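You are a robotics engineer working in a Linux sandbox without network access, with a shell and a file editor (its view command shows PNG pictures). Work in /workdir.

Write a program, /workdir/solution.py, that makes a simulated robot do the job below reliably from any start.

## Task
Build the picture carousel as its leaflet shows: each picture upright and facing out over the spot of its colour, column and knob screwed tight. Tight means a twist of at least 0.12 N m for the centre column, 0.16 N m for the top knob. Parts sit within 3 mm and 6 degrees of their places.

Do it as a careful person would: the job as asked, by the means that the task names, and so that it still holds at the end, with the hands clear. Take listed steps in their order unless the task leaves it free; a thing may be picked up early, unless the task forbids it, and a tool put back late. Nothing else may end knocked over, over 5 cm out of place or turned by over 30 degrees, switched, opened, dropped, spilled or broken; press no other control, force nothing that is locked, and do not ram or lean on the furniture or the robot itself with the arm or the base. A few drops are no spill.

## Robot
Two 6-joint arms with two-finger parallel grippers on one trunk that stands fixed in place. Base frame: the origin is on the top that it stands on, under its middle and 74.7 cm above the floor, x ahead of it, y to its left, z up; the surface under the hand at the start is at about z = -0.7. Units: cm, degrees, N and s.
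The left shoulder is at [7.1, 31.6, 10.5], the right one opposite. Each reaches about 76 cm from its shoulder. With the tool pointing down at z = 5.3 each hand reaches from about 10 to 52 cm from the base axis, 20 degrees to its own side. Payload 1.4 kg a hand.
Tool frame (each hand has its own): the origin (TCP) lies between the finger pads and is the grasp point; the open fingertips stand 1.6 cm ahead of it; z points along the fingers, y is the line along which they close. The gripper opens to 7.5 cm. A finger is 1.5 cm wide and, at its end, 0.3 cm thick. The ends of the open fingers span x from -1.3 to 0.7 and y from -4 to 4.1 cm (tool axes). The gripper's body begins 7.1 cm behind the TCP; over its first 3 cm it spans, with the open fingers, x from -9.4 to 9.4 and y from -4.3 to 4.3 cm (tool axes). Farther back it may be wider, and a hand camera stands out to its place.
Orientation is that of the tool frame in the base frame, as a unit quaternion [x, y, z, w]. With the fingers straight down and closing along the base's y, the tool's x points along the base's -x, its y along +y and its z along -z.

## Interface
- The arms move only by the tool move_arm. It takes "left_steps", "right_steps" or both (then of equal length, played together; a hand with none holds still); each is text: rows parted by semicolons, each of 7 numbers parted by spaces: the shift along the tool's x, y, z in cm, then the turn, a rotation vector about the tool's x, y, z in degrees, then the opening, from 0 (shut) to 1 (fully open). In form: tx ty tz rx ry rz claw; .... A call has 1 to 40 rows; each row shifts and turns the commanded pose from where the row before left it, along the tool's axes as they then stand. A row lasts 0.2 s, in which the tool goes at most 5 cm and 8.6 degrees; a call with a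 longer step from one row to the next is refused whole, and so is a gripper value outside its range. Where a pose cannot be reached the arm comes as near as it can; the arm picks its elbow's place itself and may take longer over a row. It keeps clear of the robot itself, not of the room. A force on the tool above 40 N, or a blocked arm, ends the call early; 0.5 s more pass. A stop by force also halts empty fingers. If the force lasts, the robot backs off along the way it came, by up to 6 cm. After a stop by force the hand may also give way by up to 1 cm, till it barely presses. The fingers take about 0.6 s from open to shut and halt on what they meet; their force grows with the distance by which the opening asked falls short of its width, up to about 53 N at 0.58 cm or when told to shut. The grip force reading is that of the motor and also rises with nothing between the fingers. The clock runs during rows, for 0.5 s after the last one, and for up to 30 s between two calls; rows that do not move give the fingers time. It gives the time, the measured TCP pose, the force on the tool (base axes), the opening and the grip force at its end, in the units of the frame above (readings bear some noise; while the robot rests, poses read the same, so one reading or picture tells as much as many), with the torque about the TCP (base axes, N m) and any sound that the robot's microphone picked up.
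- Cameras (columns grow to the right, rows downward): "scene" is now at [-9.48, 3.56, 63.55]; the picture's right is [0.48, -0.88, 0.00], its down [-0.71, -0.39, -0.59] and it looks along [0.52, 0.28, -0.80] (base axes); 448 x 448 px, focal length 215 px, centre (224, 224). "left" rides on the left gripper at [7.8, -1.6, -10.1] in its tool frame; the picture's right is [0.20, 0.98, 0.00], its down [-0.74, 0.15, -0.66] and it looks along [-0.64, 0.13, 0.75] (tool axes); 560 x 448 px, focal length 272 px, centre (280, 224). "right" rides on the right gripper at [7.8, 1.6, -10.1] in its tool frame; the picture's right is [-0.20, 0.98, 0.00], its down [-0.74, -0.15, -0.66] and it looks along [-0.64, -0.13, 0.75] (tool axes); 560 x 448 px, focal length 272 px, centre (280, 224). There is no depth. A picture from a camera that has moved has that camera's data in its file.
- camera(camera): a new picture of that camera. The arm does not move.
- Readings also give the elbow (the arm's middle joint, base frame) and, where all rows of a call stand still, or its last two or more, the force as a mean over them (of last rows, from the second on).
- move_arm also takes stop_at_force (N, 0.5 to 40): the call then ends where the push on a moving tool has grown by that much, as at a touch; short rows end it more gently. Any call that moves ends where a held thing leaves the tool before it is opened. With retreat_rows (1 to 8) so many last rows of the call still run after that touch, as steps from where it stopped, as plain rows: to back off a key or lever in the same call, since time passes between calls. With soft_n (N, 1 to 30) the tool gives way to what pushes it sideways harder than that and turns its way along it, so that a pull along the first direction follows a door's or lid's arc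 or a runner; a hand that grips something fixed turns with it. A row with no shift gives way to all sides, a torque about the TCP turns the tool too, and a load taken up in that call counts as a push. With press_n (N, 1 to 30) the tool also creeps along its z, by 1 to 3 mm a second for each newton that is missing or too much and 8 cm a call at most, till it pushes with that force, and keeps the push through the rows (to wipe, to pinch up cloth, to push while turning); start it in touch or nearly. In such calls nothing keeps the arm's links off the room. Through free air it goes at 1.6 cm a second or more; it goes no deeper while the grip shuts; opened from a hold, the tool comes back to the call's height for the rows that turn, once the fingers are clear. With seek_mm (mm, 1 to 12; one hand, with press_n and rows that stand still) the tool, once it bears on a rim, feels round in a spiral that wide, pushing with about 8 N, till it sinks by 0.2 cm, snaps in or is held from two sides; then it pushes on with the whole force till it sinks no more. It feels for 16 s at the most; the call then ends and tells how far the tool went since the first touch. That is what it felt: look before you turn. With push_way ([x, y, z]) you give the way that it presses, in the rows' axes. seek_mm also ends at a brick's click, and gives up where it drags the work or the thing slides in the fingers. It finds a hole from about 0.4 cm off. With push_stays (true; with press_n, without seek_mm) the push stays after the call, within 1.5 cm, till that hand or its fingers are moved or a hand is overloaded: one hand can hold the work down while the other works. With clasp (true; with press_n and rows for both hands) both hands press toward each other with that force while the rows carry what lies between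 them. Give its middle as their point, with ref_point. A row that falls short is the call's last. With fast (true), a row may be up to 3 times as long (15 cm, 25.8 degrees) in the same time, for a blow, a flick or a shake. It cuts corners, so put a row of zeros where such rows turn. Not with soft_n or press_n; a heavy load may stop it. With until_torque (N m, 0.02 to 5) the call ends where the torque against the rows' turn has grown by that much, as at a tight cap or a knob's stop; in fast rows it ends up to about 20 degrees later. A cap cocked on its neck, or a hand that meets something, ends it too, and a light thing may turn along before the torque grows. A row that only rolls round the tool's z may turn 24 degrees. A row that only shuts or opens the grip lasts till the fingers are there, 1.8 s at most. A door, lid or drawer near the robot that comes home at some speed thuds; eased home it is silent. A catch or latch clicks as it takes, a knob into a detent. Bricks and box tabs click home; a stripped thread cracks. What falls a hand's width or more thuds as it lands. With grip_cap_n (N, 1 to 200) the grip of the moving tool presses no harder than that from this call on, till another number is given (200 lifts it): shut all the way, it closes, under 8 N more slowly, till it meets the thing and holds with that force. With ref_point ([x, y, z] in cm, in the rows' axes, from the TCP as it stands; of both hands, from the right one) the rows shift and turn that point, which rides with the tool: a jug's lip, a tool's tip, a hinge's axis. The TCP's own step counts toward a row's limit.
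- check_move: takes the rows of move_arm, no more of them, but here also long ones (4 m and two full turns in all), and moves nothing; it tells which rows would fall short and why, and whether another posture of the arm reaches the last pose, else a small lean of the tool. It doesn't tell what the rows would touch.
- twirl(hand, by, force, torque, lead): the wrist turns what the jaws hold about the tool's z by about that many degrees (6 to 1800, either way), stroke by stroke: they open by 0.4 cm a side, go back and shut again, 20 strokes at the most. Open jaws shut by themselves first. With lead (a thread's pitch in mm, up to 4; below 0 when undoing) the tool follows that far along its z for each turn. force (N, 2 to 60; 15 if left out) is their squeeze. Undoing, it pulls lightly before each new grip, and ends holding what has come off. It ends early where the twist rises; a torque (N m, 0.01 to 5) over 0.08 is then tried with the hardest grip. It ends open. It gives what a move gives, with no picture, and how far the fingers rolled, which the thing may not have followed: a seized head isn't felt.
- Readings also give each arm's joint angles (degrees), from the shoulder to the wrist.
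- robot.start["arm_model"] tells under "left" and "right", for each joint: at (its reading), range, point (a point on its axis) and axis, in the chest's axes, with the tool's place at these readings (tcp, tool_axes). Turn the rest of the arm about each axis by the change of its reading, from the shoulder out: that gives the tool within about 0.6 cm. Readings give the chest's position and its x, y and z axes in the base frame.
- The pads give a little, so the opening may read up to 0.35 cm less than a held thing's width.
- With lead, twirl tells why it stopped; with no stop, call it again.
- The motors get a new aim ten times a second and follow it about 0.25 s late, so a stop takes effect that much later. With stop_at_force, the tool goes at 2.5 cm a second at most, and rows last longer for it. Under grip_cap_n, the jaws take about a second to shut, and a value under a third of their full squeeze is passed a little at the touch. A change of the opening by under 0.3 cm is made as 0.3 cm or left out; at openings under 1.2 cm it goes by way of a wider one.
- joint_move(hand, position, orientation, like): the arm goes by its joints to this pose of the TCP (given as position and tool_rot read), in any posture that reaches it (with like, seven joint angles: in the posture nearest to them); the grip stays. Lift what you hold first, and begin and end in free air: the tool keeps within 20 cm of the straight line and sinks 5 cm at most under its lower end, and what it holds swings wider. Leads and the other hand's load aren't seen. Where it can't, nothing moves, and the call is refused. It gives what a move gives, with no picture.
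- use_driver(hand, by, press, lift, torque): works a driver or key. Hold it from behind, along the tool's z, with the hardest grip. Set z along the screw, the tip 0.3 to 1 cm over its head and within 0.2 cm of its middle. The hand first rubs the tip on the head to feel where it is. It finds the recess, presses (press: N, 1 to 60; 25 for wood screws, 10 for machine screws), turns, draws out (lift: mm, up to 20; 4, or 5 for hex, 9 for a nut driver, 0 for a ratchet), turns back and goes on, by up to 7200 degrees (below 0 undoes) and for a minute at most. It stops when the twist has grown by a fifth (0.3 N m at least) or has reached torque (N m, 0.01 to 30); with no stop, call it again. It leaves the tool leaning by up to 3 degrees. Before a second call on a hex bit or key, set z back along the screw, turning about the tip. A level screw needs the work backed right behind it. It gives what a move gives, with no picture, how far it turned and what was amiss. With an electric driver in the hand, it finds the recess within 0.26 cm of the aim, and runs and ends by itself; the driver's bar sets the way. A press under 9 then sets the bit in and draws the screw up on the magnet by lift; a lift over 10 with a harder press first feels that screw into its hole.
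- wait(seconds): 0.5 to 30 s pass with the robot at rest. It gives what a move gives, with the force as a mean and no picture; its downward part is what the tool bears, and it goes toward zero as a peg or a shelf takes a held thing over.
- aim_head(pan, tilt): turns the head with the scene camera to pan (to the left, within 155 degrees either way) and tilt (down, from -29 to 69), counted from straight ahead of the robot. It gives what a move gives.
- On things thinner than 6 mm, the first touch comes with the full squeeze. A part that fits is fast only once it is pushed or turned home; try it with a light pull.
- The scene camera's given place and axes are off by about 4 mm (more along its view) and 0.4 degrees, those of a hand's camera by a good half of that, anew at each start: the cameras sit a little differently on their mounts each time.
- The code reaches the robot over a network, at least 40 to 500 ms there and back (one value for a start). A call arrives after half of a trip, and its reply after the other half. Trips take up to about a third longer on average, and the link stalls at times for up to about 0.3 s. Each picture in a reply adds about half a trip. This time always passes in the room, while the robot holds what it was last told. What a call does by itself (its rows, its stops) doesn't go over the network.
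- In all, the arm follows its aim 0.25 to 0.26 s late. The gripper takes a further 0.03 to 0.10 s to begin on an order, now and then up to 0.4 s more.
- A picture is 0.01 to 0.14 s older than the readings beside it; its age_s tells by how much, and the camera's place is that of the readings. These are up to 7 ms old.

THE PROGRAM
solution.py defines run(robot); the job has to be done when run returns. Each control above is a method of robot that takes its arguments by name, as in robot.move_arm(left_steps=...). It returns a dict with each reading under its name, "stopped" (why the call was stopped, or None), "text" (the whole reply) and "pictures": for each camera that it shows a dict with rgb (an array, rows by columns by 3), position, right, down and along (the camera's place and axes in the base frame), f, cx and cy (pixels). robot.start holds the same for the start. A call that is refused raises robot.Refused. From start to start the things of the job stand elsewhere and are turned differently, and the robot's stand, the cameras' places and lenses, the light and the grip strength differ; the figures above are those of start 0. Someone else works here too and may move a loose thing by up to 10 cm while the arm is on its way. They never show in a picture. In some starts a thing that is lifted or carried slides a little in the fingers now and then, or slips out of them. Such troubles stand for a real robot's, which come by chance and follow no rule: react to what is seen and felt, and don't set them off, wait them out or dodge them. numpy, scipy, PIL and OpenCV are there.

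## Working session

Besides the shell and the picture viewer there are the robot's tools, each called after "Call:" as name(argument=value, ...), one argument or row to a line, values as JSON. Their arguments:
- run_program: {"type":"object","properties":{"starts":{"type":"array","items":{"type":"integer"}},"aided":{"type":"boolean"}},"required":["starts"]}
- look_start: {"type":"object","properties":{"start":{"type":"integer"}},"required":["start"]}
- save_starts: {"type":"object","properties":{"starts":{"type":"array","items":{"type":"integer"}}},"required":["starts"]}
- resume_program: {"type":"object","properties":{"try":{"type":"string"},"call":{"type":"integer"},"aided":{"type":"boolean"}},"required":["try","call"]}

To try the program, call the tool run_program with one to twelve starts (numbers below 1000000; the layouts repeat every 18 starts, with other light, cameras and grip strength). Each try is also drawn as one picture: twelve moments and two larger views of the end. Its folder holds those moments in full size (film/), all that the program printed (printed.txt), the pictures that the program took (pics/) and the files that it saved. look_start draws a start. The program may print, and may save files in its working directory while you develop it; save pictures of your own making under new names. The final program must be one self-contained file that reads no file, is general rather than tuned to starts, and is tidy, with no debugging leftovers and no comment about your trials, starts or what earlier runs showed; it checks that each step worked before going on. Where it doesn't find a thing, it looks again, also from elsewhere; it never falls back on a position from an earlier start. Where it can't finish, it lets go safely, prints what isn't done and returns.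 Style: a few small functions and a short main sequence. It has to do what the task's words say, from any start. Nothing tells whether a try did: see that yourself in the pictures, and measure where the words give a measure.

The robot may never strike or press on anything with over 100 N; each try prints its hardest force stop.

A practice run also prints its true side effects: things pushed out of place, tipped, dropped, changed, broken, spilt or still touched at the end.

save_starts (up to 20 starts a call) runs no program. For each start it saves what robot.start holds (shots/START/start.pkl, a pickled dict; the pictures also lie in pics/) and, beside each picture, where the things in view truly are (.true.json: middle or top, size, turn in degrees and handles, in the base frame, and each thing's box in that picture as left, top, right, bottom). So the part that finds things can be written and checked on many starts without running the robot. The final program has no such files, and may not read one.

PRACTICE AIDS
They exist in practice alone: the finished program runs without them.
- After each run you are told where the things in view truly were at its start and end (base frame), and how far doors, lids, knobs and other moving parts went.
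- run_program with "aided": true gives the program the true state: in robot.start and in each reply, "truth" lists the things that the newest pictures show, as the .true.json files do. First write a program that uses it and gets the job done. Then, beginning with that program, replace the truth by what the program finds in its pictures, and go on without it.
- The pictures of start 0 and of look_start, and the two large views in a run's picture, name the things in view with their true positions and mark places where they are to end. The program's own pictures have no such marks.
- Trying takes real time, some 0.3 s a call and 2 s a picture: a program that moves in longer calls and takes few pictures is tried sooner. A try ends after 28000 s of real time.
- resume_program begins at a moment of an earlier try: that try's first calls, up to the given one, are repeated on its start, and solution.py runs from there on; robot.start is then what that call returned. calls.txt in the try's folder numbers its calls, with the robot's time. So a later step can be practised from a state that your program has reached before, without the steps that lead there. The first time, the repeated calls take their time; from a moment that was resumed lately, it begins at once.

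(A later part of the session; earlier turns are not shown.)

```bash
cd /workdir; cat src/f_cell.py
```

```text
# ---------------------------------------------------------------- the bench

# A paint is a middle and a spread of log(red / green), log(blue / green) and log(brightness).
BLACK = (-0.03, 0.05, -1.5), (0.1, 0.1, 0.35)
PLATE_WOOD = (0.31, -0.22, -1.0), (0.1, 0.15, 0.5)
ROD_WOOD = (0.42, -0.55, -1.9), (0.18, 0.35, 0.6)
PURPLE = (0.22, 0.34, -1.0), (0.12, 0.14, 0.5)
BLUE = (-0.27, 0.27, -1.0), (0.12, 0.12, 0.35)
NOWHERE = shift(0, 0, -500)
FOLDED, PARKED, LOOKOUT = np.array([[0, -25.0, 95, 70, 90, 0], [0, 40, 42, 80, 90, 0], [0, -8, 84, 84, 90, 0]])


def standing(slide, turn):
    """The doubt about a thing that stands flat on its support."""
    return [slide, slide, 0.01, 0.05, 0.05, turn]


def sliding(slide, turn):
    return [slide, slide, 0, 0, 0, turn]


def level(pose, z):
    return shift(pose[0, 3], pose[1, 3], z) @ rot("z", yaw_of(pose))


class Bench:
    """The robot and the kit: where everything is, and how the arms get round it."""

    def __init__(self, robot):
        self.robot, self.belief, self.parts = robot, Belief(), []
        self.arms = [Arm(robot, self.belief, name) for name in MOUNTS]
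        self.head = Frame(self.belief, None, shift(0, 0, 0.5) @ camera_pose(robot.start["pictures"]["scene"]), [0.4, 0.5, 0.7, 0.4, 0.4, 0.4])
        self.leaflet = self.add("leaflet", LEAFLET, None, shift(90))
        self.foot, self.turntable = self.add("foot", FOOT), self.add("turntable", TURNTABLE)
        self.column, self.roof = self.add("column", COLUMN), self.add("roof", ROOF)
        self.tray, self.post_rack = self.add("tray", TRAY), self.add("post rack", POST_RACK)
        self.picture_rack = self.add("picture rack", PICTURE_RACK)
        self.glides = [self.add("glide", GLIDE, self.tray, shift(0, y, 0.4)) for y in (7.7, 4.1, 0.5)]
        self.collar = self.add("collar", COLLAR, self.tray, shift(0, -3.3, 0.4))
        self.knob = self.add("knob", KNOB, self.tray, shift(0, -7.5, 0.4))
        self.posts = [self.add("post", POST, self.post_rack, shift(x, y, 0.6) @ rot("z", -60))
                      for x in (-2.4, 2.4) for y in (-4.8, 0, 4.8)]
        self.pictures = [self.add("picture", PICTURE, self.picture_rack, shift(x, y, 0.4) @ rot("z", -90))
                         for x in (-6.2, 0, 6.2) for y in (-4.4, 4.4)]
        # What stands on the table: paint, height and size of a patch of it, and the share of its edges that has to show.
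        self.looks = {self.picture_rack: (PURPLE, 6, 3, 0.45), self.turntable: (PLATE_WOOD, 0.4, 4, 0.57),
                      self.roof: (PLATE_WOOD, 0.4, 4, 0.55), self.post_rack: (ROD_WOOD, 5, 4, 0.4), self.foot: (BLACK, 1, 3, 0.5),
                      self.tray: (BLUE, 0.4, 3, 0.5), self.column: (ROD_WOOD, 3.5, 0.8, 0.45)}

    def add(self, name, shape, parent=None, local=NOWHERE):
        self.parts.append(Part(self.belief, name, shape, parent, local, standing(0.05, 1)))
        return self.parts[-1]

    def other(self, arm):
        return self.arms[arm is self.arms[0]]

    def before_leaflet(self, points):
        """How far the points lie before the leaflet's plane, near which the wall and other leaflets stand."""
        return -apply(inv(self.leaflet.pose()), points)[..., 0]

    def covered(self, points, camera):
        eye, own = camera.pose()[:3, 3], [arm for arm in self.arms if arm is camera.parent]
        covered = hidden(points, eye, np.concatenate([thing.solids() for thing in self.parts + own]))
        for centres, radii in [arm.balls() for arm in self.arms if arm not in own]:
            rays = unit(points - eye)
            along = np.clip((centres - eye) @ rays.T, 0, norm(points - eye, axis=1))
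            covered |= (norm(eye + along[..., None] * rays - centres[:, None], axis=2) < radii[:, None]).any(0)
        return covered

    def look(self, arm):
        return View(arm.picture(), arm.camera, self.covered)

    def overview(self):
        self.head.loosen([0.1] * 6)
        return View(self.robot.camera(camera="scene")["pictures"]["scene"], self.head, self.covered)

    def resting(self, part, place):
        """The pose of a part that stands at this place, on the table or on whatever is there."""
        solids = np.concatenate([other.solids() for other in self.looks if other is not part])
        points = at_height(np.tile(place, (300, 1)), np.arange(300) / 20)
        inside = (solids[..., :3] @ points.T + solids[..., 3:] < 0.02).all(1).any(0)
        return shift(*place, points[inside, 2].max(initial=0))

    def has_room(self, part, places):
        """Which places are not taken by the leaflet or by the things found so far."""
        apart = [norm(places * [1, 1, 0] - other.pose()[:3, 3], axis=-1) > 1.4 * (self.looks[part][2] + self.looks[other][2])
                 for other in self.looks if other is not part]
        return np.all(apart, 0) & (self.before_leaflet(places) > -8)

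    def spot(self, view, part):
        """Looks for a part all over the free bench: fits it wherever its colour shows, and keeps the best fit."""
        paint, height, size, least = self.looks[part]
        part.put(None, NOWHERE, np.zeros(6))
        places = at_height(np.mgrid[0:90:1.0, -75:105:1.0].reshape(2, -1).T, height)
        places = places[view.shows(places) & self.has_room(part, places)]
        likeness, finds = view.likeness(paint, places, size), []
        for _ in range(8):
            place, colour = places[likeness.argmax()], likeness.max()
            likeness[norm(places - place, axis=1) < 3 + size] = 0
            part.put(None, shift(*place[:2]), standing(1 + 0.7 * size, part.shape.period / 4))
            for _ in range(2):
                share, measurement = view.match(part)
                if measurement:
                    part.put(None, level(part.local @ to_pose(measurement[0]), 0), standing(0.7, 4))
            seen = view.shows(apply(part.local, part.shape.edges[part.shape.edges[:, 3, 2] > 0.9, 0])).mean()
            finds.append(((share * min(1, seen / 0.5) + 0.3 * colour) * self.has_room(part, part.local[:3, 3]), part.local))
        score, pose = max(finds, key=lambda find: find[0])
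        part.put(None, shift(*pose[:3, 3]) @ rot("z", wrap(yaw_of(pose), part.shape.period)), standing(1.5, 8))
        if score < 0.42 or not view.fit(part, least):
            part.put(None, NOWHERE, np.zeros(6))
        return part.local is not NOWHERE

    def clearance(self, arm, q, gap, skip=(), loaded=False):
        """The least distance from the hand and its load to anything else, for each set of joint angles."""
        centres, radii = arm.hand_balls(q, gap)
        if loaded and arm.held:
            load = load_of(arm.held, inv(arm.pose()) @ arm.held.pose())
            centres, radii = np.concatenate([centres, apply(arm.pose(q), load)], -2), np.r_[radii, np.full(len(load), 0.1)]
        solids = np.concatenate([part.solids() for part in self.parts if part not in skip and part is not arm.held])
        distance = (centres @ solids[..., :3].reshape(-1, 3).T + solids[..., 3].ravel()).reshape(*centres.shape[:-1], -1, 16).max(-1).min(-1)
        distance = np.minimum(distance, np.minimum(centres[..., 2], self.before_leaflet(centres) + 10)) - radii
        limbs, sizes = arm.limb_balls(q)
        own = norm(centres[..., None, :] - limbs[..., None, :7, :], axis=-1) - radii[:, None] - sizes[:7] - 0.7
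        least = np.where(own.min((-1, -2)) > 0, distance.min(-1), -1)
        mast = np.linspace(np.zeros(3), self.head.pose()[:3, 3], 14), np.linspace(1.5, 6, 14)
        others, other_radii = mast if self.other(arm) in skip else map(np.concatenate, zip(mast, self.other(arm).balls()))
        apart = norm(np.concatenate([centres, limbs], -2)[..., None, :] - others, axis=-1) - np.r_[radii, sizes][:, None] - other_radii - 3
        return np.minimum(least, apart.min((-1, -2)))

    def route(self, arm, goal):
        """A clear way to the goal: the shoulder lifts the arm as far as needed, and lowers it again."""
        lifts = sorted([(a, b) for a in (0, 9, 18, 28, 42) for b in (0, 9, 18, 28, 42)], key=sum)
        ways = [[arm.q - a * SHOULDER, goal - b * SHOULDER] for a, b in lifts]
        ways += [[a, np.r_[a[0], posture[1:]], np.r_[b[0], posture[1:]], b] for a, b in ways for posture in (FOLDED, a, b)]
        for margin in (2.0, 0.8):
            for way in ways:
                path = np.concatenate([np.linspace(a, b, int(abs(b - a).max() / 2.5) + 2) for a, b in zip(way, way[1:])])
                if path[:, 1].min() > LOWEST[1] and self.clearance(arm, path, arm.opening, loaded=True).min() > margin:
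                    return way + [goal]
        return None

    def travel(self, arm, goal):
        way = self.route(arm, goal)
        if not way:
            raise Trouble(f"there is no clear way for the {arm.name} arm")
        way = [q for q, last in zip(way, [arm.q] + way) if abs(q - last).max() > 1e-6]
        self.belief.loosen(arm.index[:6], DRIFT)
        arm.move(way, 1.0 if arm.held else 1.6, rest=2)
        if not arm.in_step:
            arm.get_in_step()

    def park(self, arm):
        """Folds the arm and swings it out of the way, as far as the wall allows."""
        for heading in (-125, -90, 0):
            goal = np.r_[heading, PARKED[1:]] if heading else FOLDED
            if self.before_leaflet(arm.hand_balls(np.linspace(FOLDED, goal, 12), FULL_GAP)[0]).min() > 12 or heading == 0:
                if abs(goal - arm.q).max() > 4:
                    self.travel(arm, goal)
                return


def load_of(part, pose):
    """Points that stand for a part with this pose in the hand."""
    return apply(pose, part.shape.edges[::len(part.shape.edges) // 50 + 1, 0])


def effort(q):
    """How awkward these joint angles are; without end beyond the joints' ranges."""
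    cost = (q[..., 5] / 100) ** 2 + ((q[..., 4] - 90) / 45) ** 2 + np.exp((q[..., 3] - HIGHEST[3]) / 2) + np.exp((LOWEST[2] - q[..., 2]) / 6)
    return np.where(((q > LOWEST) & (q < HIGHEST)).all(-1), cost, np.inf)


def lifted(arm, q, height):
    """The joint angles from which the shoulder alone lowers the tool by this height to q."""
    return q - np.multiply.outer(np.degrees(np.divide(height, norm(forward(arm.side, q)[:2, 3]) - 2)), SHOULDER)


def blindness(bench, arm, poses, points, skip):
    """For each pose of the tool, the share of the points that parts hide from its camera."""
    eyes = (poses @ arm.camera.local)[..., :3, 3]
    solids = np.concatenate([part.solids() for part in bench.parts if part not in skip])
    return np.mean([hidden(eyes.reshape(-1, 3), point, solids) for point in points], 0).reshape(eyes.shape[:-1])


def viewpoint(bench, arm, part, used=(), distances=(14,)):
    """Joint angles from which the hand's camera sees the part, unlike those used before; or None."""
    points = np.concatenate([load_of(member, member.pose()) for member in part.family()])
    middle = (points.min(0) + points.max(0)) / 2
    heading = np.degrees(np.arctan2(*(middle - arm.base.pose()[:3, 3])[1::-1]))
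    turn, pitch, roll, far = np.reshape(np.meshgrid(range(-40, 41, 20), range(10, 61, 10), range(-60, 61, 30), distances), (4, -1))
    poses = shift(*middle) @ rot("z", heading + turn) @ rot("y", 180 - pitch) @ rot("z", roll) @ shift(0.8 * (far - 15), 0, -14)
    q = arm.solve(poses)
    cost = 0.5 * effort(q) + (pitch / 45) ** 2 + far / 30 + 5 * blindness(bench, arm, poses, points[::len(points) // 10 + 1], part.family())
    for before in used:
        cost += 1.5 * np.exp(-(((q - before)[:, 3:] / [40, 25, 60]) ** 2).sum(1))
    for best in np.argsort(cost)[:np.isfinite(cost).sum()]:
        if bench.clearance(arm, lifted(arm, q[best], [0, 4]), FULL_GAP, loaded=True).min() > 2.5 and bench.route(arm, q[best]):
            return q[best]
    return None


def find_leaflet(bench, view):
    """The leaflet stands behind the tray, leaning back."""
    bench.leaflet.put(None, bench.tray.pose() @ shift(8, 18) @ rot("y", 29), [3, 5, 1.5, 2, 2, 3])
    return view.fit(bench.leaflet)


def outlooks(bench):
    """Yields views of the bench: the scene camera's, then those of the hands as they swing over it."""
    yield bench.overview()
    for arm in bench.arms:
        for heading in (-75, -40, -5, 30):
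            if bench.route(arm, np.r_[heading, LOOKOUT[1:]]):
                bench.travel(arm, np.r_[heading, LOOKOUT[1:]])
                yield bench.look(arm)
        bench.park(arm)


def find(bench, parts):
    for view in outlooks(bench):
        parts = [part for part in parts if not bench.spot(view, part)]
        if not parts:
            return
    raise Trouble(f"the {parts[0].name} is nowhere to be seen")


def inspect(bench, part, distances=(14, 22)):
    """Yields close views of the part, each from somewhere else."""
    for arm in sorted(bench.arms, key=lambda arm: (bool(arm.held), norm((part.pose() - arm.base.pose())[:2, 3]))):
        used, arm.opening = [], 0 if arm.held else FULL_GAP
        bench.park(bench.other(arm))
        while len(used) < 3 and (q := viewpoint(bench, arm, part, used, distances)) is not None:
            used.append(q)
            bench.travel(arm, q)
            yield bench.look(arm)


def locate(bench, part):
    """Measures a large part from close by. Tells whether it is about where it was believed to be."""
    for view in inspect(bench, part):
        part.loosen(sliding(2, part.shape.period / 3 if part in (bench.foot, bench.column) else 8))
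        if view.fit(part, bench.looks[part][3]):
            return True
    return False


def seek(bench, part):
    """Looks for a small round part in widening circles. Tells whether it was found."""
    centre, twins = part.pose()[:2, 3], [twin for twin in bench.parts if twin.shape is part.shape and twin is not part]

    def rate(view, place):
        share = 0
        for doubt in (1.5, 1.5, 0.3):
            part.put(None, bench.resting(part, place), standing(doubt, 0))
            share, measurement = view.match(part)
            if share < 0.45:
                return 0, None
            place = apply(part.local, measurement[0][:3])[0, :2]
        whole = len(view.visible_edges(part)) > 0.45 * len(part.shape.edges)
        return share * whole * all(norm(twin.pose()[:2, 3] - place) > 1.2 for twin in twins), part.local

    for middle in [centre, *ring(6, 15, 0, centre), *ring(12, 30, 0, centre)]:
        part.put(None, bench.resting(part, middle), np.zeros(6))
        for view in islice(inspect(bench, part, (22, 28)), 3 if middle is centre else 1):
            share, pose = max((rate(view, middle + step) for step in np.mgrid[-9:10:3, -9:10:3].reshape(2, -1).T), key=lambda find: find[0])
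            part.put(None, pose if share > 0.62 else bench.resting(part, middle), standing(0.3, 0))
            if share > 0.62:
                return True
    return False


def survey(bench):
    """Finds the kit, first only as much of it as is needed to park the arms."""
    view = bench.overview()
    if bench.spot(view, bench.picture_rack) and bench.spot(view, bench.tray):
        find_leaflet(bench, view)
    for arm in bench.arms:
        arm.move([arm.q - 15 * SHOULDER, np.r_[arm.q[0], FOLDED[1:]]], 1.6)
        arm.get_in_step()
        bench.park(arm)
    find(bench, list(bench.looks))
    for arm in bench.arms:
        bench.park(arm)
    find_leaflet(bench, bench.overview())


def calibrate(bench, arm):
    """Looks at the large parts from varied postures, which teaches the filter the arm's errors."""
    large = [bench.turntable, bench.foot, bench.roof, bench.picture_rack, bench.post_rack, bench.tray]
    near = sorted(large[:4], key=lambda part: norm((part.pose() - arm.base.pose())[:2, 3]))
    used = []
    for part in [near[0], near[0], near[1], near[0], near[2], near[1], near[0]]:
        q = viewpoint(bench, arm, part, used)
        if q is not None:
            used.append(q)
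            bench.travel(arm, q)
            view = bench.look(arm)
            view.fit(arm.fingers, 0.55)
            if view.fit(part, 0.5):
                for other in large:
                    if other is not part and view.shows(apply(other.pose(), other.shape.edges[:, 0])).mean() > 0.35:
                        view.fit(other, 0.5)
    bench.park(arm)
```

```bash
cd /workdir; cat src/g_hand.py
```

```text
# ---------------------------------------------------------------- taking and placing

# For each part: its width in the fingers, the height of the fingertips on it, the length of finger that
# touches it, and the directions from which it can be taken.
GRIPS = {"glide": (1.4, 0.45, 0.65, range(0, 360, 15)), "turntable": (2.8, 1.75, 1.4, range(0, 360, 15)),
         "column": (2.2, 4.7, 2.0, range(0, 360, 45)), "post": (1.9, 7.6, 2.0, range(0, 360, 60)),
         "picture": (0.3, 6.4, 2.2, (90, 270)), "roof": (2.7, 0.8, 1.0, range(30, 360, 60)),
         "collar": (2.2, 0.15, 0.7, range(0, 360, 15)), "knob": (2.6, 0.4, 1.4, range(0, 360, 15))}
SUBSETS = np.array([joints for joints in np.ndindex(2, 1, 2, 2, 2, 2)][1:], bool)


def pad_of(part):
    """The point between the fingers, in the tool's frame, that holds this part."""
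    length = GRIPS[part.name][2]
    return np.array([0.1 - 0.17 * length, 0, 1.55 - length / 2])


def grasp_of(part, direction, pitch):
    """The pose of the tool on the part, with the fingers closing along this direction."""
    _, tips, length, _ = GRIPS[part.name]
    height = tips + length / 2 * np.cos(np.radians(pitch)) + 0.4 * abs(np.sin(np.radians(pitch)))
    return shift(0, 0, height) @ rot("z", direction - 90) @ rot("y", 180 - pitch) @ shift(*-pad_of(part))


def gap_for(part):
    return GRIPS[part.name][0] + 1.7


def overlap(part):
    """How far the fingers reach down over the part."""
    return part.shape.edges[:, 0, 2].max() - GRIPS[part.name][1]


def crowding(bench, arm, q, part):
    """A cost for bringing the hand down to these joint angles so close to other things that it may brush them."""
    way = lifted(arm, q, [0.9 * (GRIPS[part.name][1] < 2), 3, 6])
    lack = 0.15 - bench.clearance(arm, way, gap_for(part), part.family() + [bench.other(arm)]).min()
    return 0 if lack < 0 else 5 + 20 * lack if lack < 0.9 else np.inf


def plan(bench, part, seats, depth):
    """The cheapest way to bring the part into one of the seats: cost, arm, grasp and the seat's number."""
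    direction, pitch = np.reshape(np.meshgrid(GRIPS[part.name][3], np.arange(-30, 70, 2.5 if part.shape is PICTURE else 5)), (2, -1))
    grasps, plans, holders = grasp_of(part, direction, pitch), [], [arm for arm in bench.arms if arm.held is part]
    if holders:
        grasps, pitch = inv(part.pose()) @ holders[0].pose()[None], 0
    starts, ends = part.pose() @ grasps, seats[:, None] @ grasps
    for arm in holders or bench.arms:
        take, give, above = arm.solve(starts), arm.solve(ends), arm.solve(shift(0, 0, max(depth, min(overlap(part), 3))) @ ends)
        cost = effort(take) + np.maximum(effort(give), effort(above)) + ((pitch - 8) / 25) ** 2
        if part.shape is PICTURE:  # the arm is most exact across its own plane
            cost += (give[..., 5] / 18) ** 2
        cost += 4 * blindness(bench, arm, shift(0, 0, 2) @ starts, apply(part.pose(), at_height(ring(4, 1), GRIPS[part.name][1])), [part])
        for row, seat in zip(cost, shift(0, 0, depth + 0.1) @ seats):
            row += 3 * blindness(bench, arm, shift(0, 0, 1) @ seat @ grasps, apply(seat, at_height(ring(4, 1), 0)), [part])
        checked_take, checked_give = np.zeros(len(grasps), bool), np.zeros(cost.shape, bool)
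        while np.isfinite(cost.min()):
            seat, grasp = np.unravel_index(cost.argmin(), cost.shape)
            if not checked_take[grasp]:
                cost[:, grasp] += crowding(bench, arm, take[grasp], part)
                checked_take[grasp] = True
            elif not checked_give[seat, grasp]:
                alike = norm(give - give[seat, grasp], axis=-1) < 1
                cost[alike] += crowding(bench, arm, give[seat, grasp], part)
                checked_give |= alike
            else:
                plans.append((cost[seat, grasp], arm, grasps[grasp], seat))
                break
    return min(plans, key=lambda option: option[0], default=None)


def landing(arm, target, point, tolerance):
    """Where the shoulder alone would set a point of the tool down, compared with its place at the target.

    Gives the joint angles there, the miss in units of the tolerance, and the best changes of the other joints.
    The tolerance is given along the pads, across them and upward.
    """
    q, wanted = arm.q.copy(), apply(target, point)[0]
    for _ in range(4):
        place = apply(arm.pose(q), point)[0]
        ways = arm.joint_twists(q, place)
        q[1] += (wanted[2] - place[2]) / ways[2, 1]
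    scale = adjoint(rot("z", 90 - yaw_of(target @ rot("z", 90)))) / np.c_[tolerance]
    miss = scale @ np.r_[wanted - place, to_twist(target @ inv(arm.pose(q)))[3:]]
    ways = scale @ (ways - np.outer(ways[:, 1], ways[2] / ways[2, 1]))
    steps = np.linalg.pinv(ways * SUBSETS[:, None]) @ miss * SUBSETS
    risk = ((miss - steps @ ways.T) ** 2).sum(1) + 0.15 * SUBSETS @ (norm(ways, axis=0) * SCATTER) ** 2
    risk += 10 * (((miss - steps @ ways.T) ** 2).sum(1) > 0.7)
    return q, norm(miss), steps[risk.argmin()]


def line_up(arm, sight, height, tolerance):
    """Hovers so that lowering the shoulder alone hits the target. `sight` looks and gives target and point."""
    for attempt in range(6):
        target, point = sight()
        for trims in range(5):
            q, miss, steps = landing(arm, target, point, tolerance)
            above = apply(arm.pose(arm.q + steps), point)[0, 2] - apply(target, point)[0, 2]
            high = abs(above - height - 0.2) > 0.6
            if miss < (0.8 if trims else 1 + 0.2 * attempt) and not high:
                break
            arm.trim(lifted(arm, arm.q + steps, (height - above) * high), (steps != 0) | (SHOULDER * high > 0))
        if trims == 0:
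            return q
    raise Trouble("the " + arm.name + " hand could not be lined up")


def is_gripped(arm, part):
    return arm.gap > 0.1 and abs(arm.gap + 0.1 - GRIPS[part.name][0]) < 0.4


def grip(arm, part):
    """Shuts the fingers on the part and checks that it is between them."""
    arm.open(0)
    if not is_gripped(arm, part):
        raise Trouble(f"the {part.name} is not in the fingers")


def track(view, part):
    """Fits a part where it should be; if it fits clearly better nearby, it has been pushed or has slid there."""
    frame, calm, upsets = part, sliding(0.05, 1.5), [(sliding(0.6 if part.parent else 1.2, 8), 0.12)]
    if part.parent and not isinstance(part.parent, Part):
        frame, calm, upsets = part.parent, [0.02, 0, 0.02, 0.1, 0.3, 0.1], [([0.3, 0, 0.5, 0.5, 6, 1], 0.3)]
        if part.shape.period:
            upsets = [(upsets[0][0], 0.1), ([0.5, 0, 1, 1, 14, 8], 0.2)]
    elif not part.parent or part.parent.shape is TRAY:
        upsets.append((sliding(4, 8 * bool(part.shape.period)), 0.22))
    frame.loosen(calm)
    share, covariance = view.match(part)[0], part.belief.covariance.copy()
    for doubt, margin in upsets if share < 0.7 else []:
        frame.loosen(doubt)
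        if view.match(part)[0] > max(share, 0.32) + margin:
            break
        part.belief.covariance = covariance.copy()
        if share > 0.5:
            break
    return view.fit(part, 0.33)


def reach(bench, arm, part, grasp):
    """Brings the fingers round the part, steering by the hand's camera, and shuts them."""
    def sight():
        view, before = bench.look(arm), part.local
        for thing in filter(None, (part.parent, part)):
            if not track(view, thing):
                raise Missing(thing)
        for twin in bench.parts:  # a search may have come upon one of the same kind
            if twin is not part and twin.shape is part.shape and norm((twin.pose() - part.pose())[:3, 3]) < 1:
                twin.local = before
        return part.pose() @ grasp, pad_of(part)

    bench.park(bench.other(arm))
    arm.opening = FULL_GAP * 0.75
    bench.travel(arm, lifted(arm, arm.solve(part.pose() @ grasp), overlap(part) + 3))
    q = line_up(arm, sight, overlap(part) + 1.2, [0.15, 0.15, 1, 2.5, 2.5, 2.5 if len(GRIPS[part.name][3]) < 9 else 10])
    arm.open(gap_for(part))
    for _ in range(5):
        arm.trim(q, SHOULDER > 0)
        if abs(arm.pose()[2, 3] - arm.pose(q)[2, 3]) < 0.2 * GRIPS[part.name][2]:
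            break
    view = bench.look(arm)
    for thing in filter(None, (part.parent, part)):
        view.fit(thing)
    grip(arm, part)


def hold(arm, part):
    """From here on the part rides with the hand, whose fingers have centred and squared it."""
    arm.held, arm.in_step, part.origin = part, False, (part.parent, part.local, part.pose())
    arm.grip.put(arm, shift(*pad_of(part)), [0.06, 0.04, 0.06, 0.7, 2, 1.5])
    pads, directions = inv(part.pose()) @ arm.grip.pose(), np.array(GRIPS[part.name][3])
    closing = yaw_of(pads @ rot("z", 90))
    square = rot("z", (directions[abs(wrap(directions - closing)).argmin()] if len(directions) < 9 else closing) - 90)
    pads = inv(square) @ pads
    pads = square @ shift(pads[0, 3], 0, pads[2, 3]) @ rot("y", np.degrees(np.arctan2(pads[0, 2], pads[2, 2])))
    part.put(arm.grip, inv(pads), np.zeros(6))


def straight(arm, motion):
    """Joint angles along a straight motion of the tool, which leans outward where wrist or elbow near their stops."""
    twist = to_twist(inv(arm.pose()) @ motion @ arm.pose())
    poses = arm.pose() @ np.array([to_pose(share * twist) for share in np.linspace(0, 1, int(norm(twist[:3]) / 1.5) + 2)[1:]])
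    axis = arm.joint_twists(arm.q, np.zeros(3))[3:, 3]
    for _ in range(12):
        q = arm.solve(poses)
        lean = np.maximum(q[:, 3] - HIGHEST[3] - 1, LOWEST[2] - q[:, 2]).clip(0) / 3
        poses[:, :3, :3] = Rotation.from_rotvec(np.outer(-lean, axis), degrees=True).as_matrix() @ poses[:, :3, :3]
    return list(q)


def watch(bench, arm, base):
    """Measures the held part and, unless that hides it, the base."""
    view = bench.look(arm)
    if len(view.visible_edges(base)) > 20 and not track(view, base):
        raise Missing(base)
    if not is_gripped(arm, arm.held) or not track(view, arm.held) and arm.held.shape.period:
        raise Trouble(f"the {arm.held.name} has slipped")
    return view


def offer(bench, arm, base, mouth, tolerance, amend=lambda view: np.eye(4)):
    """Lines the held part's underside up over this pose on the base. Gives the joint angles at the touch."""
    def sight():
        amendment = amend(watch(bench, arm, base))
        in_hand = inv(arm.pose()) @ arm.held.pose()
        return base.pose() @ mouth @ amendment @ inv(in_hand), in_hand[:3, 3]

    return line_up(arm, sight, 1.0, tolerance)


def height_over(part, pose):
    return (inv(pose) @ part.pose())[2, 3]


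def feel(arm, mouth, depth):
    """Drags the held part to and fro across the mouth with a light push. Tells whether it sank in by this depth."""
    part, drag = arm.held, 0.8
    for spot in ring(13, 0.3)[np.arange(0, 49, 7) % 13]:
        height = height_over(part, mouth)
        if height < -depth:
            break
        goal = mouth @ shift(*spot, min(height, 0.1) - 0.25)
        way, q = unit((goal - part.pose())[:3, 3] * [1, 1, 0]), arm.solve(goal @ inv(part.pose()) @ arm.pose())
        aim = q + arm.strain(q, goal[:3, 3], drag * way - 1.3 * UP) + 0.8 * STICTION * np.clip((q - arm.q) / 0.2, -1, 1)
        arm.send(np.linspace(arm.aim, aim, 4)[1:])
        drag = np.clip(drag + 1.3 * (goal - part.pose())[:3, 3] @ way, 0, 2.5)
    return height_over(part, mouth) < -depth


def dip(arm, q, depth):
    """Lowers the shoulder alone, bit by bit, to this depth under q or till the held part bears on something."""
    push = arm.strain(q, arm.pose(q)[:3, 3], -1.5 * UP)
    for sink in np.linspace(0, depth, int(depth / 0.45) + 2)[1:]:
        aim, height = np.where(SHOULDER, lifted(arm, q, -sink) + arm.lag + push, arm.steady()), arm.pose()[2, 3]
        arm.send([arm.steady(), aim, aim], 0.1)
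        skid = (arm.pose(q) @ inv(arm.pose()) @ arm.held.pose() - arm.held.pose())[:2, 3]
        if arm.pose()[2, 3] > height - 0.12 or norm(skid) > 0.35 + 0.2 * sink:
            return


def touch(part, base, rim):
    """Tells the filter that the held part rests at the height of this pose on the base."""
    base.loosen([0, 0, 0.15, 0, 0, 0])
    part.parent.loosen([0.1, 0, 0.1, 0, 0, 0])
    jacobian = (adjoint(inv(part.pose())) @ (part.jacobian() - base.jacobian()))[2:3]
    spread = jacobian @ part.belief.covariance @ jacobian.T
    part.belief.update([-height_over(part, base.pose() @ rim)], np.eye(1) / 0.03 ** 2, jacobian, spread)


def press(arm, force, rounds=2):
    """Pushes straight down with this force, while all joints are rocked out of their friction."""
    middle = arm.q + arm.strain(arm.q, arm.pose()[:3, 3], -force * UP)
    signs = np.array([[1, 1, -1, 1, 1, 1], [-1, 1, -1, 1, -1, -1], [-1, -1, 1, -1, -1, 1], [1, -1, 1, -1, 1, -1]] * rounds)
    arm.send([(arm.aim + middle) / 2, middle] + [middle + STICTION * sign for sign in signs] + [middle] * 2)


def let_go(arm, part):
    arm.held, arm.in_step = None, False
    arm.send([arm.q] * 2)
    arm.open(gap_for(part))
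    way = straight(arm, shift(0, 0, overlap(part) + 0.5))
    arm.move(way + [lifted(arm, way[-1], 2)], 0.4)
```

```bash
cd /workdir; cat src/h_job.py
```

```text
# ---------------------------------------------------------------- trying again

def write_off(arm):
    """Notes that the held part has left the fingers: it fell back where it was taken from, or lies under the hand."""
    part, arm.held = arm.held, None
    parent, local, pose = part.origin
    if norm((part.pose() - pose)[:2, 3]) < 1:
        part.put(parent, local, standing(0.3, 3))
    else:
        part.put(None, level(part.pose(), 0), standing(2, part.shape.period / 4))
    return part


def withdraw(arm):
    """Draws the hand straight up. Gives the part that it has lost, if any."""
    lost = write_off(arm) if arm.held and not is_gripped(arm, arm.held) else None
    if not arm.held:
        arm.open(max(arm.opening, min(arm.gap + 1.7, FULL_GAP)))
    arm.move(straight(arm, shift(0, 0, np.clip(24 - arm.pose()[2, 3], 0.1, 11))), 0.3)
    if not arm.in_step:
        arm.get_in_step()
    return lost


def recover(bench, missing):
    """Draws the hands back, and looks where everything is now."""
    for arm in bench.arms:
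        missing = withdraw(arm) or missing
    for arm in sorted(bench.arms, key=lambda arm: bool(arm.held)):
        bench.park(arm)
    view = bench.overview()
    for part in bench.looks:
        if not part.parent and part is not bench.column:
            track(view, part)
    if missing in bench.looks:
        if not locate(bench, missing) and missing.pose()[2, 3] < 1:
            find(bench, [missing])
            locate(bench, missing)
    elif missing and not missing.shape.period:
        parent, local = missing.parent, missing.local
        if not seek(bench, missing):
            missing.put(parent, local, standing(1, 0))


def confirm(bench, part):
    if not locate(bench, part):
        raise Missing(part)


def persist(action, bench, *arguments):
    """Does the action; where it meets trouble, recovers and tries again."""
    for _ in range(4):
        try:
            return action(bench, *arguments)
        except Trouble as trouble:
            print(f"Trying again, since {trouble}.")
            with suppress(Trouble):
                recover(bench, trouble.part)
    return action(bench, *arguments)


# ---------------------------------------------------------------- joining parts

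# For each part: how deep it goes into its seat, how far it is first dipped in, how exactly it has to be
# turned, and the push that seats it.
FITS = {"glide": (0.8, 0.3, 20, 0), "turntable": (0.65, 0.65, 20, 6), "column": (0.4, 0.4, 20, 4), "post": (1.0, 1.0, 2, 8),
        "picture": (8.7, 1.3, 1.3, 3), "roof": (3.45, 1.3, 2, 8), "collar": (1.65, 1.2, 20, 2), "knob": (0.4, 0.4, 20, 4)}
ANY_TURN = rot("z", np.arange(0, 360, 15))


def choose(bench, part, seats, depth):
    choice = plan(bench, part, seats, depth)
    if not choice:
        raise Trouble(f"the {part.name} is out of reach")
    return choice[1:]


def fetch(bench, part, base, seats):
    """Takes the part and carries it over the handiest of the seats. Gives the arm and that seat."""
    depth = FITS[part.name][0]
    arm, grasp, number = choose(bench, part, base.pose() @ seats, depth)
    if not arm.held:
        rise = depth + 1 if part.parent is base else 2
        reach(bench, arm, part, grasp)
        hold(arm, part)
        arm.move(straight(arm, shift(0, 0, rise)), 0.4)
        track(bench.look(arm), part)
    for aside in (4, 0) if part in (bench.turntable, bench.roof) else (0,):  # a plate hides what lies right under it
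        pose = base.pose() @ shift(0, 0, depth) @ seats[number] @ inv(part.pose()) @ arm.pose()
        bench.travel(arm, lifted(arm, arm.solve(pose @ rot("y", -aside) @ shift(-aside)), 3))
        watch(bench, arm, base)
    return arm, seats[number]


def enter(bench, arm, base, mouth):
    """Feels the held part into the mouth of its seat."""
    part = arm.held
    _, lead, turn, _ = FITS[part.name]
    if part in (bench.column, bench.knob):  # they sink in so little that the height of the stud has to be felt first
        dip(arm, offer(bench, arm, base, shift(0.65) @ mouth, [0.2, 0.2, 1, 2, 2, turn]), 1.0)
        touch(part, base, mouth)
        arm.move([lifted(arm, arm.q, 1.5)], 0.3)
    for _ in range(7):
        dip(arm, offer(bench, arm, base, mouth, [0.12, 0.12, 1, 2, 2, turn]), lead)
        if part in (bench.turntable, bench.roof, bench.collar) and height_over(part, base.pose() @ mouth) > -lead / 2:
            touch(part, base, mouth)
        if feel(arm, base.pose() @ mouth, lead / 2):
            return
        arm.move([lifted(arm, arm.q, 1.5)], 0.3)
    raise Trouble(f"the {part.name} does not go in")


def set_in(bench, arm, base, seat):
    """Enters the held part into its seat and pushes it home."""
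    part = arm.held
    depth, _, _, push = FITS[part.name]
    enter(bench, arm, base, shift(0, 0, depth) @ seat)
    if depth > 1:
        arm.move(straight(arm, base.pose() @ seat @ inv(part.pose())), 0.2)
    for force in push * np.array([1, 1.4, 1.8]) if push else []:
        press(arm, force)
        if height_over(part, base.pose() @ seat) < 0.2:
            return
    if push and height_over(part, base.pose() @ seat) > 0.5:
        raise Trouble(f"the {part.name} does not go home")


def mount(bench, part, base, seats):
    """Brings the part into a seat, lets it go and checks that it sits there."""
    arm, seat = fetch(bench, part, base, seats)
    set_in(bench, arm, base, seat)
    part.put(base, seat, standing(0.03, 0.5))
    let_go(arm, part)
    view = bench.look(arm)
    track(view, base)
    part.loosen([0.05, 0.05, 0.8, 1, 1, 1])
    if not view.fit(part, 0.33):
        raise Missing(part)
    if height_over(part, base.pose() @ seat) > 0.5:
        raise Trouble(f"the {part.name} stands too high")


def grooves(bench, view, seat):
    """Measures how the posts beside a picture's seat lean. Gives how far their tops are off, and how far spread."""
    tops = []
    for post in sorted(bench.posts, key=lambda post: norm((post.local - seat)[:3, 3]))[:2]:
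        post.put(bench.turntable, level(post.local, 0.75), [0, 0, 0, 2.5, 2.5, 0.3])
        view.fit(post, 0.33)
        tops.append(apply(inv(seat) @ post.local, 9.7 * UP)[0, :2])
    middle, across = np.mean(tops, 0), tops[1] - tops[0]
    return shift(*middle) @ rot("z", np.degrees(across[1] / across[0])), norm(across) - SOCKETS[0, 0]


def slide_down(bench, arm, seat):
    """Slides the held picture down its grooves. Gives up where an edge has missed its groove and spreads the posts."""
    table, picture, (depth, lead, turn, push) = bench.turntable, arm.held, FITS["picture"]
    mouth = shift(0, 0, depth) @ seat
    dip(arm, offer(bench, arm, table, mouth, [0.17, 0.08, 1, 2, 2, turn], lambda view: grooves(bench, view, seat)[0]), lead)
    if height_over(picture, table.pose() @ mouth) > -0.75:
        return False
    for height in (4, 0):
        arm.move(straight(arm, table.pose() @ shift(0, 0, height) @ seat @ inv(picture.pose())), 0.2)
        if grooves(bench, watch(bench, arm, table), seat)[1] > 0.55:
            return False
    press(arm, push)
    return height_over(picture, table.pose() @ seat) < 0.6


def slot(bench, picture, seat):
    """Brings the picture into its seat between two posts."""
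    table = bench.turntable
    arm, _ = fetch(bench, picture, table, seat[None])
    for _ in range(8):
        if slide_down(bench, arm, seat):
            picture.put(table, seat, standing(0.03, 0.5))
            return let_go(arm, picture)
        arm.move(straight(arm, shift(0, 0, FITS["picture"][0] + 1.3 - height_over(picture, table.pose() @ seat))), 0.25)
    raise Trouble("the picture does not go in")


def arc(bench, arm, pose):
    """Joint angles that turn the held part clockwise at this pose, in steps of 7.5 degrees as far as the arm can.

    Gives the whole arc and its rest from here on.
    """
    grasp = inv(arm.held.pose()) @ arm.pose()
    q = arm.solve(pose @ rot("z", np.arange(180, -181, -7.5)) @ grasp)
    free = np.isfinite(effort(q)) & (bench.clearance(arm, q - SHOULDER, gap_for(arm.held)) > 0.1)
    first, last = 24 - np.argmin([*free[23::-1], False]), 24 + np.argmin([*free[25:], False])
    return q[first + (last - first) % 6:last + 1], q[24:last + 1]


def stroke(arm, way, force):
    """Turns the held part along the way with a growing push. Gives the twist against the turn at its end."""
    centre, forces = arm.held.pose()[:3, 3], np.interp(np.arange(len(way)) - len(way), [-9, -5], [min(10, force), force])
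    goals = [q + arm.strain(q, centre, -push * UP) for q, push in zip(way, forces)]
    arm.move(goals[:-5:2] + goals[-5:], 2)
    return arm.reply[arm.name + "_torque"][2]


def tighten(arm, way, tight):
    """Turns the held part till it is tight. The push on it brakes the turntable, which slips before the thread can strip."""
    part, twists, rise, force = arm.held, [], 0, 150 * tight + 8
    while len(twists) < 3 or rise < 1.4 * tight:
        if len(twists) * len(way) * 7.5 > 3600:
            raise Trouble(f"the {part.name} does not get tight")
        arm.send([arm.q] * 2)
        arm.open(gap_for(part) + 0.4)
        arm.move(way[::-3], 3)
        grip(arm, part)
        twists.append(stroke(arm, way, force))
        rise = twists[-1] - min(np.median(twists[:4]), 0.11)
        if rise > 0.08 and arm.reply[arm.name + "_contact_force"][2] < 31:
            force += 3
    arm.send([arm.q] * 2)


def screw(bench, part, start, home, tight):
    """Sets the part on its stud, unless it is there already, and screws it tight."""
    table = bench.turntable
    if part.parent is table:
        arm, grasp, _ = choose(bench, part, part.pose()[None], 0)
        reach(bench, arm, part, grasp)
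        seat = level(part.local, start)
        hold(arm, part)
    else:
        arm, seat = fetch(bench, part, table, shift(0, 0, start) @ ANY_TURN)
        set_in(bench, arm, table, seat)
    try:
        whole, rest = arc(bench, arm, table.pose() @ level(seat, home))
        stroke(arm, rest, 3)
        tighten(arm, whole, tight)
    finally:
        table.loosen(sliding(0.1, 18))
        track(bench.look(arm), table)
        part.put(table, shift(0, 0, home) @ rot("z", yaw_of(inv(table.pose()) @ part.pose())), standing(0.02, 2))
        let_go(arm, part)


def turn_table(bench, heading):
    """Turns the turntable by its column to this heading."""
    column, table = bench.column, bench.turntable
    for count in range(int(abs(wrap(heading - yaw_of(table.pose()))) / 100) + 1, 0, -1):
        turns = rot("z", np.linspace(0, wrap(heading - yaw_of(table.pose())) / count, 15))
        arm, grasp, _ = choose(bench, column, column.pose() @ turns[-1:], 0)
        reach(bench, arm, column, grasp)
        arm.move([q + arm.strain(q, column.pose()[:3, 3], -3 * UP) for q in arm.solve(column.pose() @ turns @ grasp)])
        table.local = table.local @ turns[-1]
        table.loosen(sliding(0.1, 4))
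        let_go(arm, column)
        track(bench.look(arm), table)


def tell_colours(bench, part, patches):
    """For each colour, the number of the patch on the part that has it."""
    hues = np.full(len(patches), np.nan)
    for view in inspect(bench, part):
        if track(view, part):
            hues = np.where(np.isnan(hues), [view.hue(apply(part.pose(), patch)) for patch in patches], hues)
            misfit = np.nan_to_num(wrap(np.subtract.outer(list(COLOURS.values()), hues))) ** 2
            rows, numbers = linear_sum_assignment(misfit)
            if not np.isnan(hues).any() and misfit[rows, numbers].max() < 50 ** 2:
                return dict(zip(COLOURS, numbers))
    raise Missing(part)


# ---------------------------------------------------------------- the leaflet's steps

def get_ready(bench):
    persist(survey, bench)
    for arm in bench.arms:
        persist(calibrate, bench, arm)


def fit_glides(bench):
    persist(confirm, bench, bench.foot)
    for glide, pocket in zip(bench.glides, POCKETS):
        persist(mount, bench, glide, bench.foot, shift(*pocket, 1.2) @ ANY_TURN)


def fit_turntable(bench):
    persist(mount, bench, bench.turntable, bench.foot, shift(0, 0, 2.3) @ ANY_TURN)
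    bench.turntable.put(None, level(bench.turntable.pose(), 2.3), standing(0.1, 1))
    bench.foot.put(bench.turntable, shift(0, 0, -2.3), standing(0.03, 0))


def fit_column(bench):
    persist(confirm, bench, bench.column)
    persist(screw, bench, bench.column, 4.1, 3.5, 0.12)


def fit_posts(bench):
    def distance(pose):
        return norm((pose - bench.arms[0].base.pose())[:2, 3])

    sockets = [rot("z", 60 * k) @ shift(SOCKETS[0, 0], 0, 0.75) for k in range(6)]
    sockets.sort(key=lambda socket: -distance(bench.turntable.pose() @ socket))
    for post, socket in zip(sorted(bench.posts, key=lambda post: distance(post.pose())), sockets):
        persist(mount, bench, post, bench.turntable, socket @ rot("z", np.arange(0, 360, 120)))


def fit_pictures(bench):
    table, border = bench.turntable, np.array([(x, -0.15, 8.35) for x in np.linspace(-2.4, 2.4, 9)])
    spots = persist(tell_colours, bench, table, [at_height(ring(5, 0.2, 0, spot), 1.75) for spot in SPOTS])
    pictures = persist(tell_colours, bench, bench.picture_rack, [apply(picture.local, border) for picture in bench.pictures])
    for colour in COLOURS:
        picture = bench.pictures[pictures[colour]]
        seat = rot("z", 120 + 60 * spots[colour]) @ shift(0, -5.72, 1.75)
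        costs = {turn: choice[0] + 0.6 * (turn != 0) + abs(turn) / 400 for turn in range(-165, 181, 15)
                 if (choice := plan_turned(bench, picture, seat, turn))}
        turn = min(costs, key=costs.get, default=0)
        if turn:
            persist(turn_table, bench, yaw_of(table.pose()) + turn)
        persist(slot, bench, picture, seat)


def plan_turned(bench, picture, seat, turn):
    table, pose = bench.turntable, bench.turntable.local
    table.local = pose @ rot("z", turn)
    choice = plan(bench, picture, table.pose() @ seat[None], FITS["picture"][0])
    table.local = pose
    return choice


def fit_roof(bench):
    persist(mount, bench, bench.roof, bench.turntable, shift(0, 0, 10.5) @ rot("z", np.arange(0, 360, 60)))


def fit_collar(bench):
    persist(mount, bench, bench.collar, bench.turntable, shift(0, 0, 12.3) @ ANY_TURN)


def fit_knob(bench):
    persist(screw, bench, bench.knob, 13.6, 13.15, 0.16)


def put_down(bench, arm):
    """Sets the held part down on the nearest free patch of the table."""
    part, base = arm.held, arm.base.pose()
    grasp, bottom = inv(part.pose()) @ arm.pose(), inv(base) @ level(part.pose(), 0.2)
    turn, out = np.reshape(np.meshgrid(sorted(range(-90, 91, 10), key=abs), range(-20, 11, 5), indexing="ij"), (2, -1))
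    poses = base @ rot("z", turn) @ shift(*np.outer(unit(bottom[:3, 3]), out)) @ bottom
    q = arm.solve(poses @ grasp)
    free = np.isfinite(effort(q)) & (bench.clearance(arm, q - 3 * SHOULDER, 4, loaded=True) > 0.5)
    free &= (poses[:, 0, 3] > 12) & bench.has_room(bench.foot, poses[:, :3, 3])
    if free.any():
        bench.travel(arm, lifted(arm, q[free][0], 4))
        arm.move([q[free][0]], 0.2)
    let_go(arm, part)
    part.put(None, level(part.pose(), 0), standing(1, 5))


def run(robot):
    bench = Bench(robot)
    steps = {"survey": get_ready, "glides": fit_glides, "turntable": fit_turntable, "column": fit_column, "posts": fit_posts,
             "pictures": fit_pictures, "roof": fit_roof, "collar": fit_collar, "knob": fit_knob}
    try:
        for name, step in list(steps.items()):
            step(bench)
            del steps[name]
        print("The carousel is built.")
    except Trouble as trouble:
        print(f"Giving up, since {trouble}. Not done: {', '.join(steps)}.")
    for arm in bench.arms:
        with suppress(Trouble):
            withdraw(arm)
            if arm.held:
                put_down(bench, arm)
            bench.park(arm)
```

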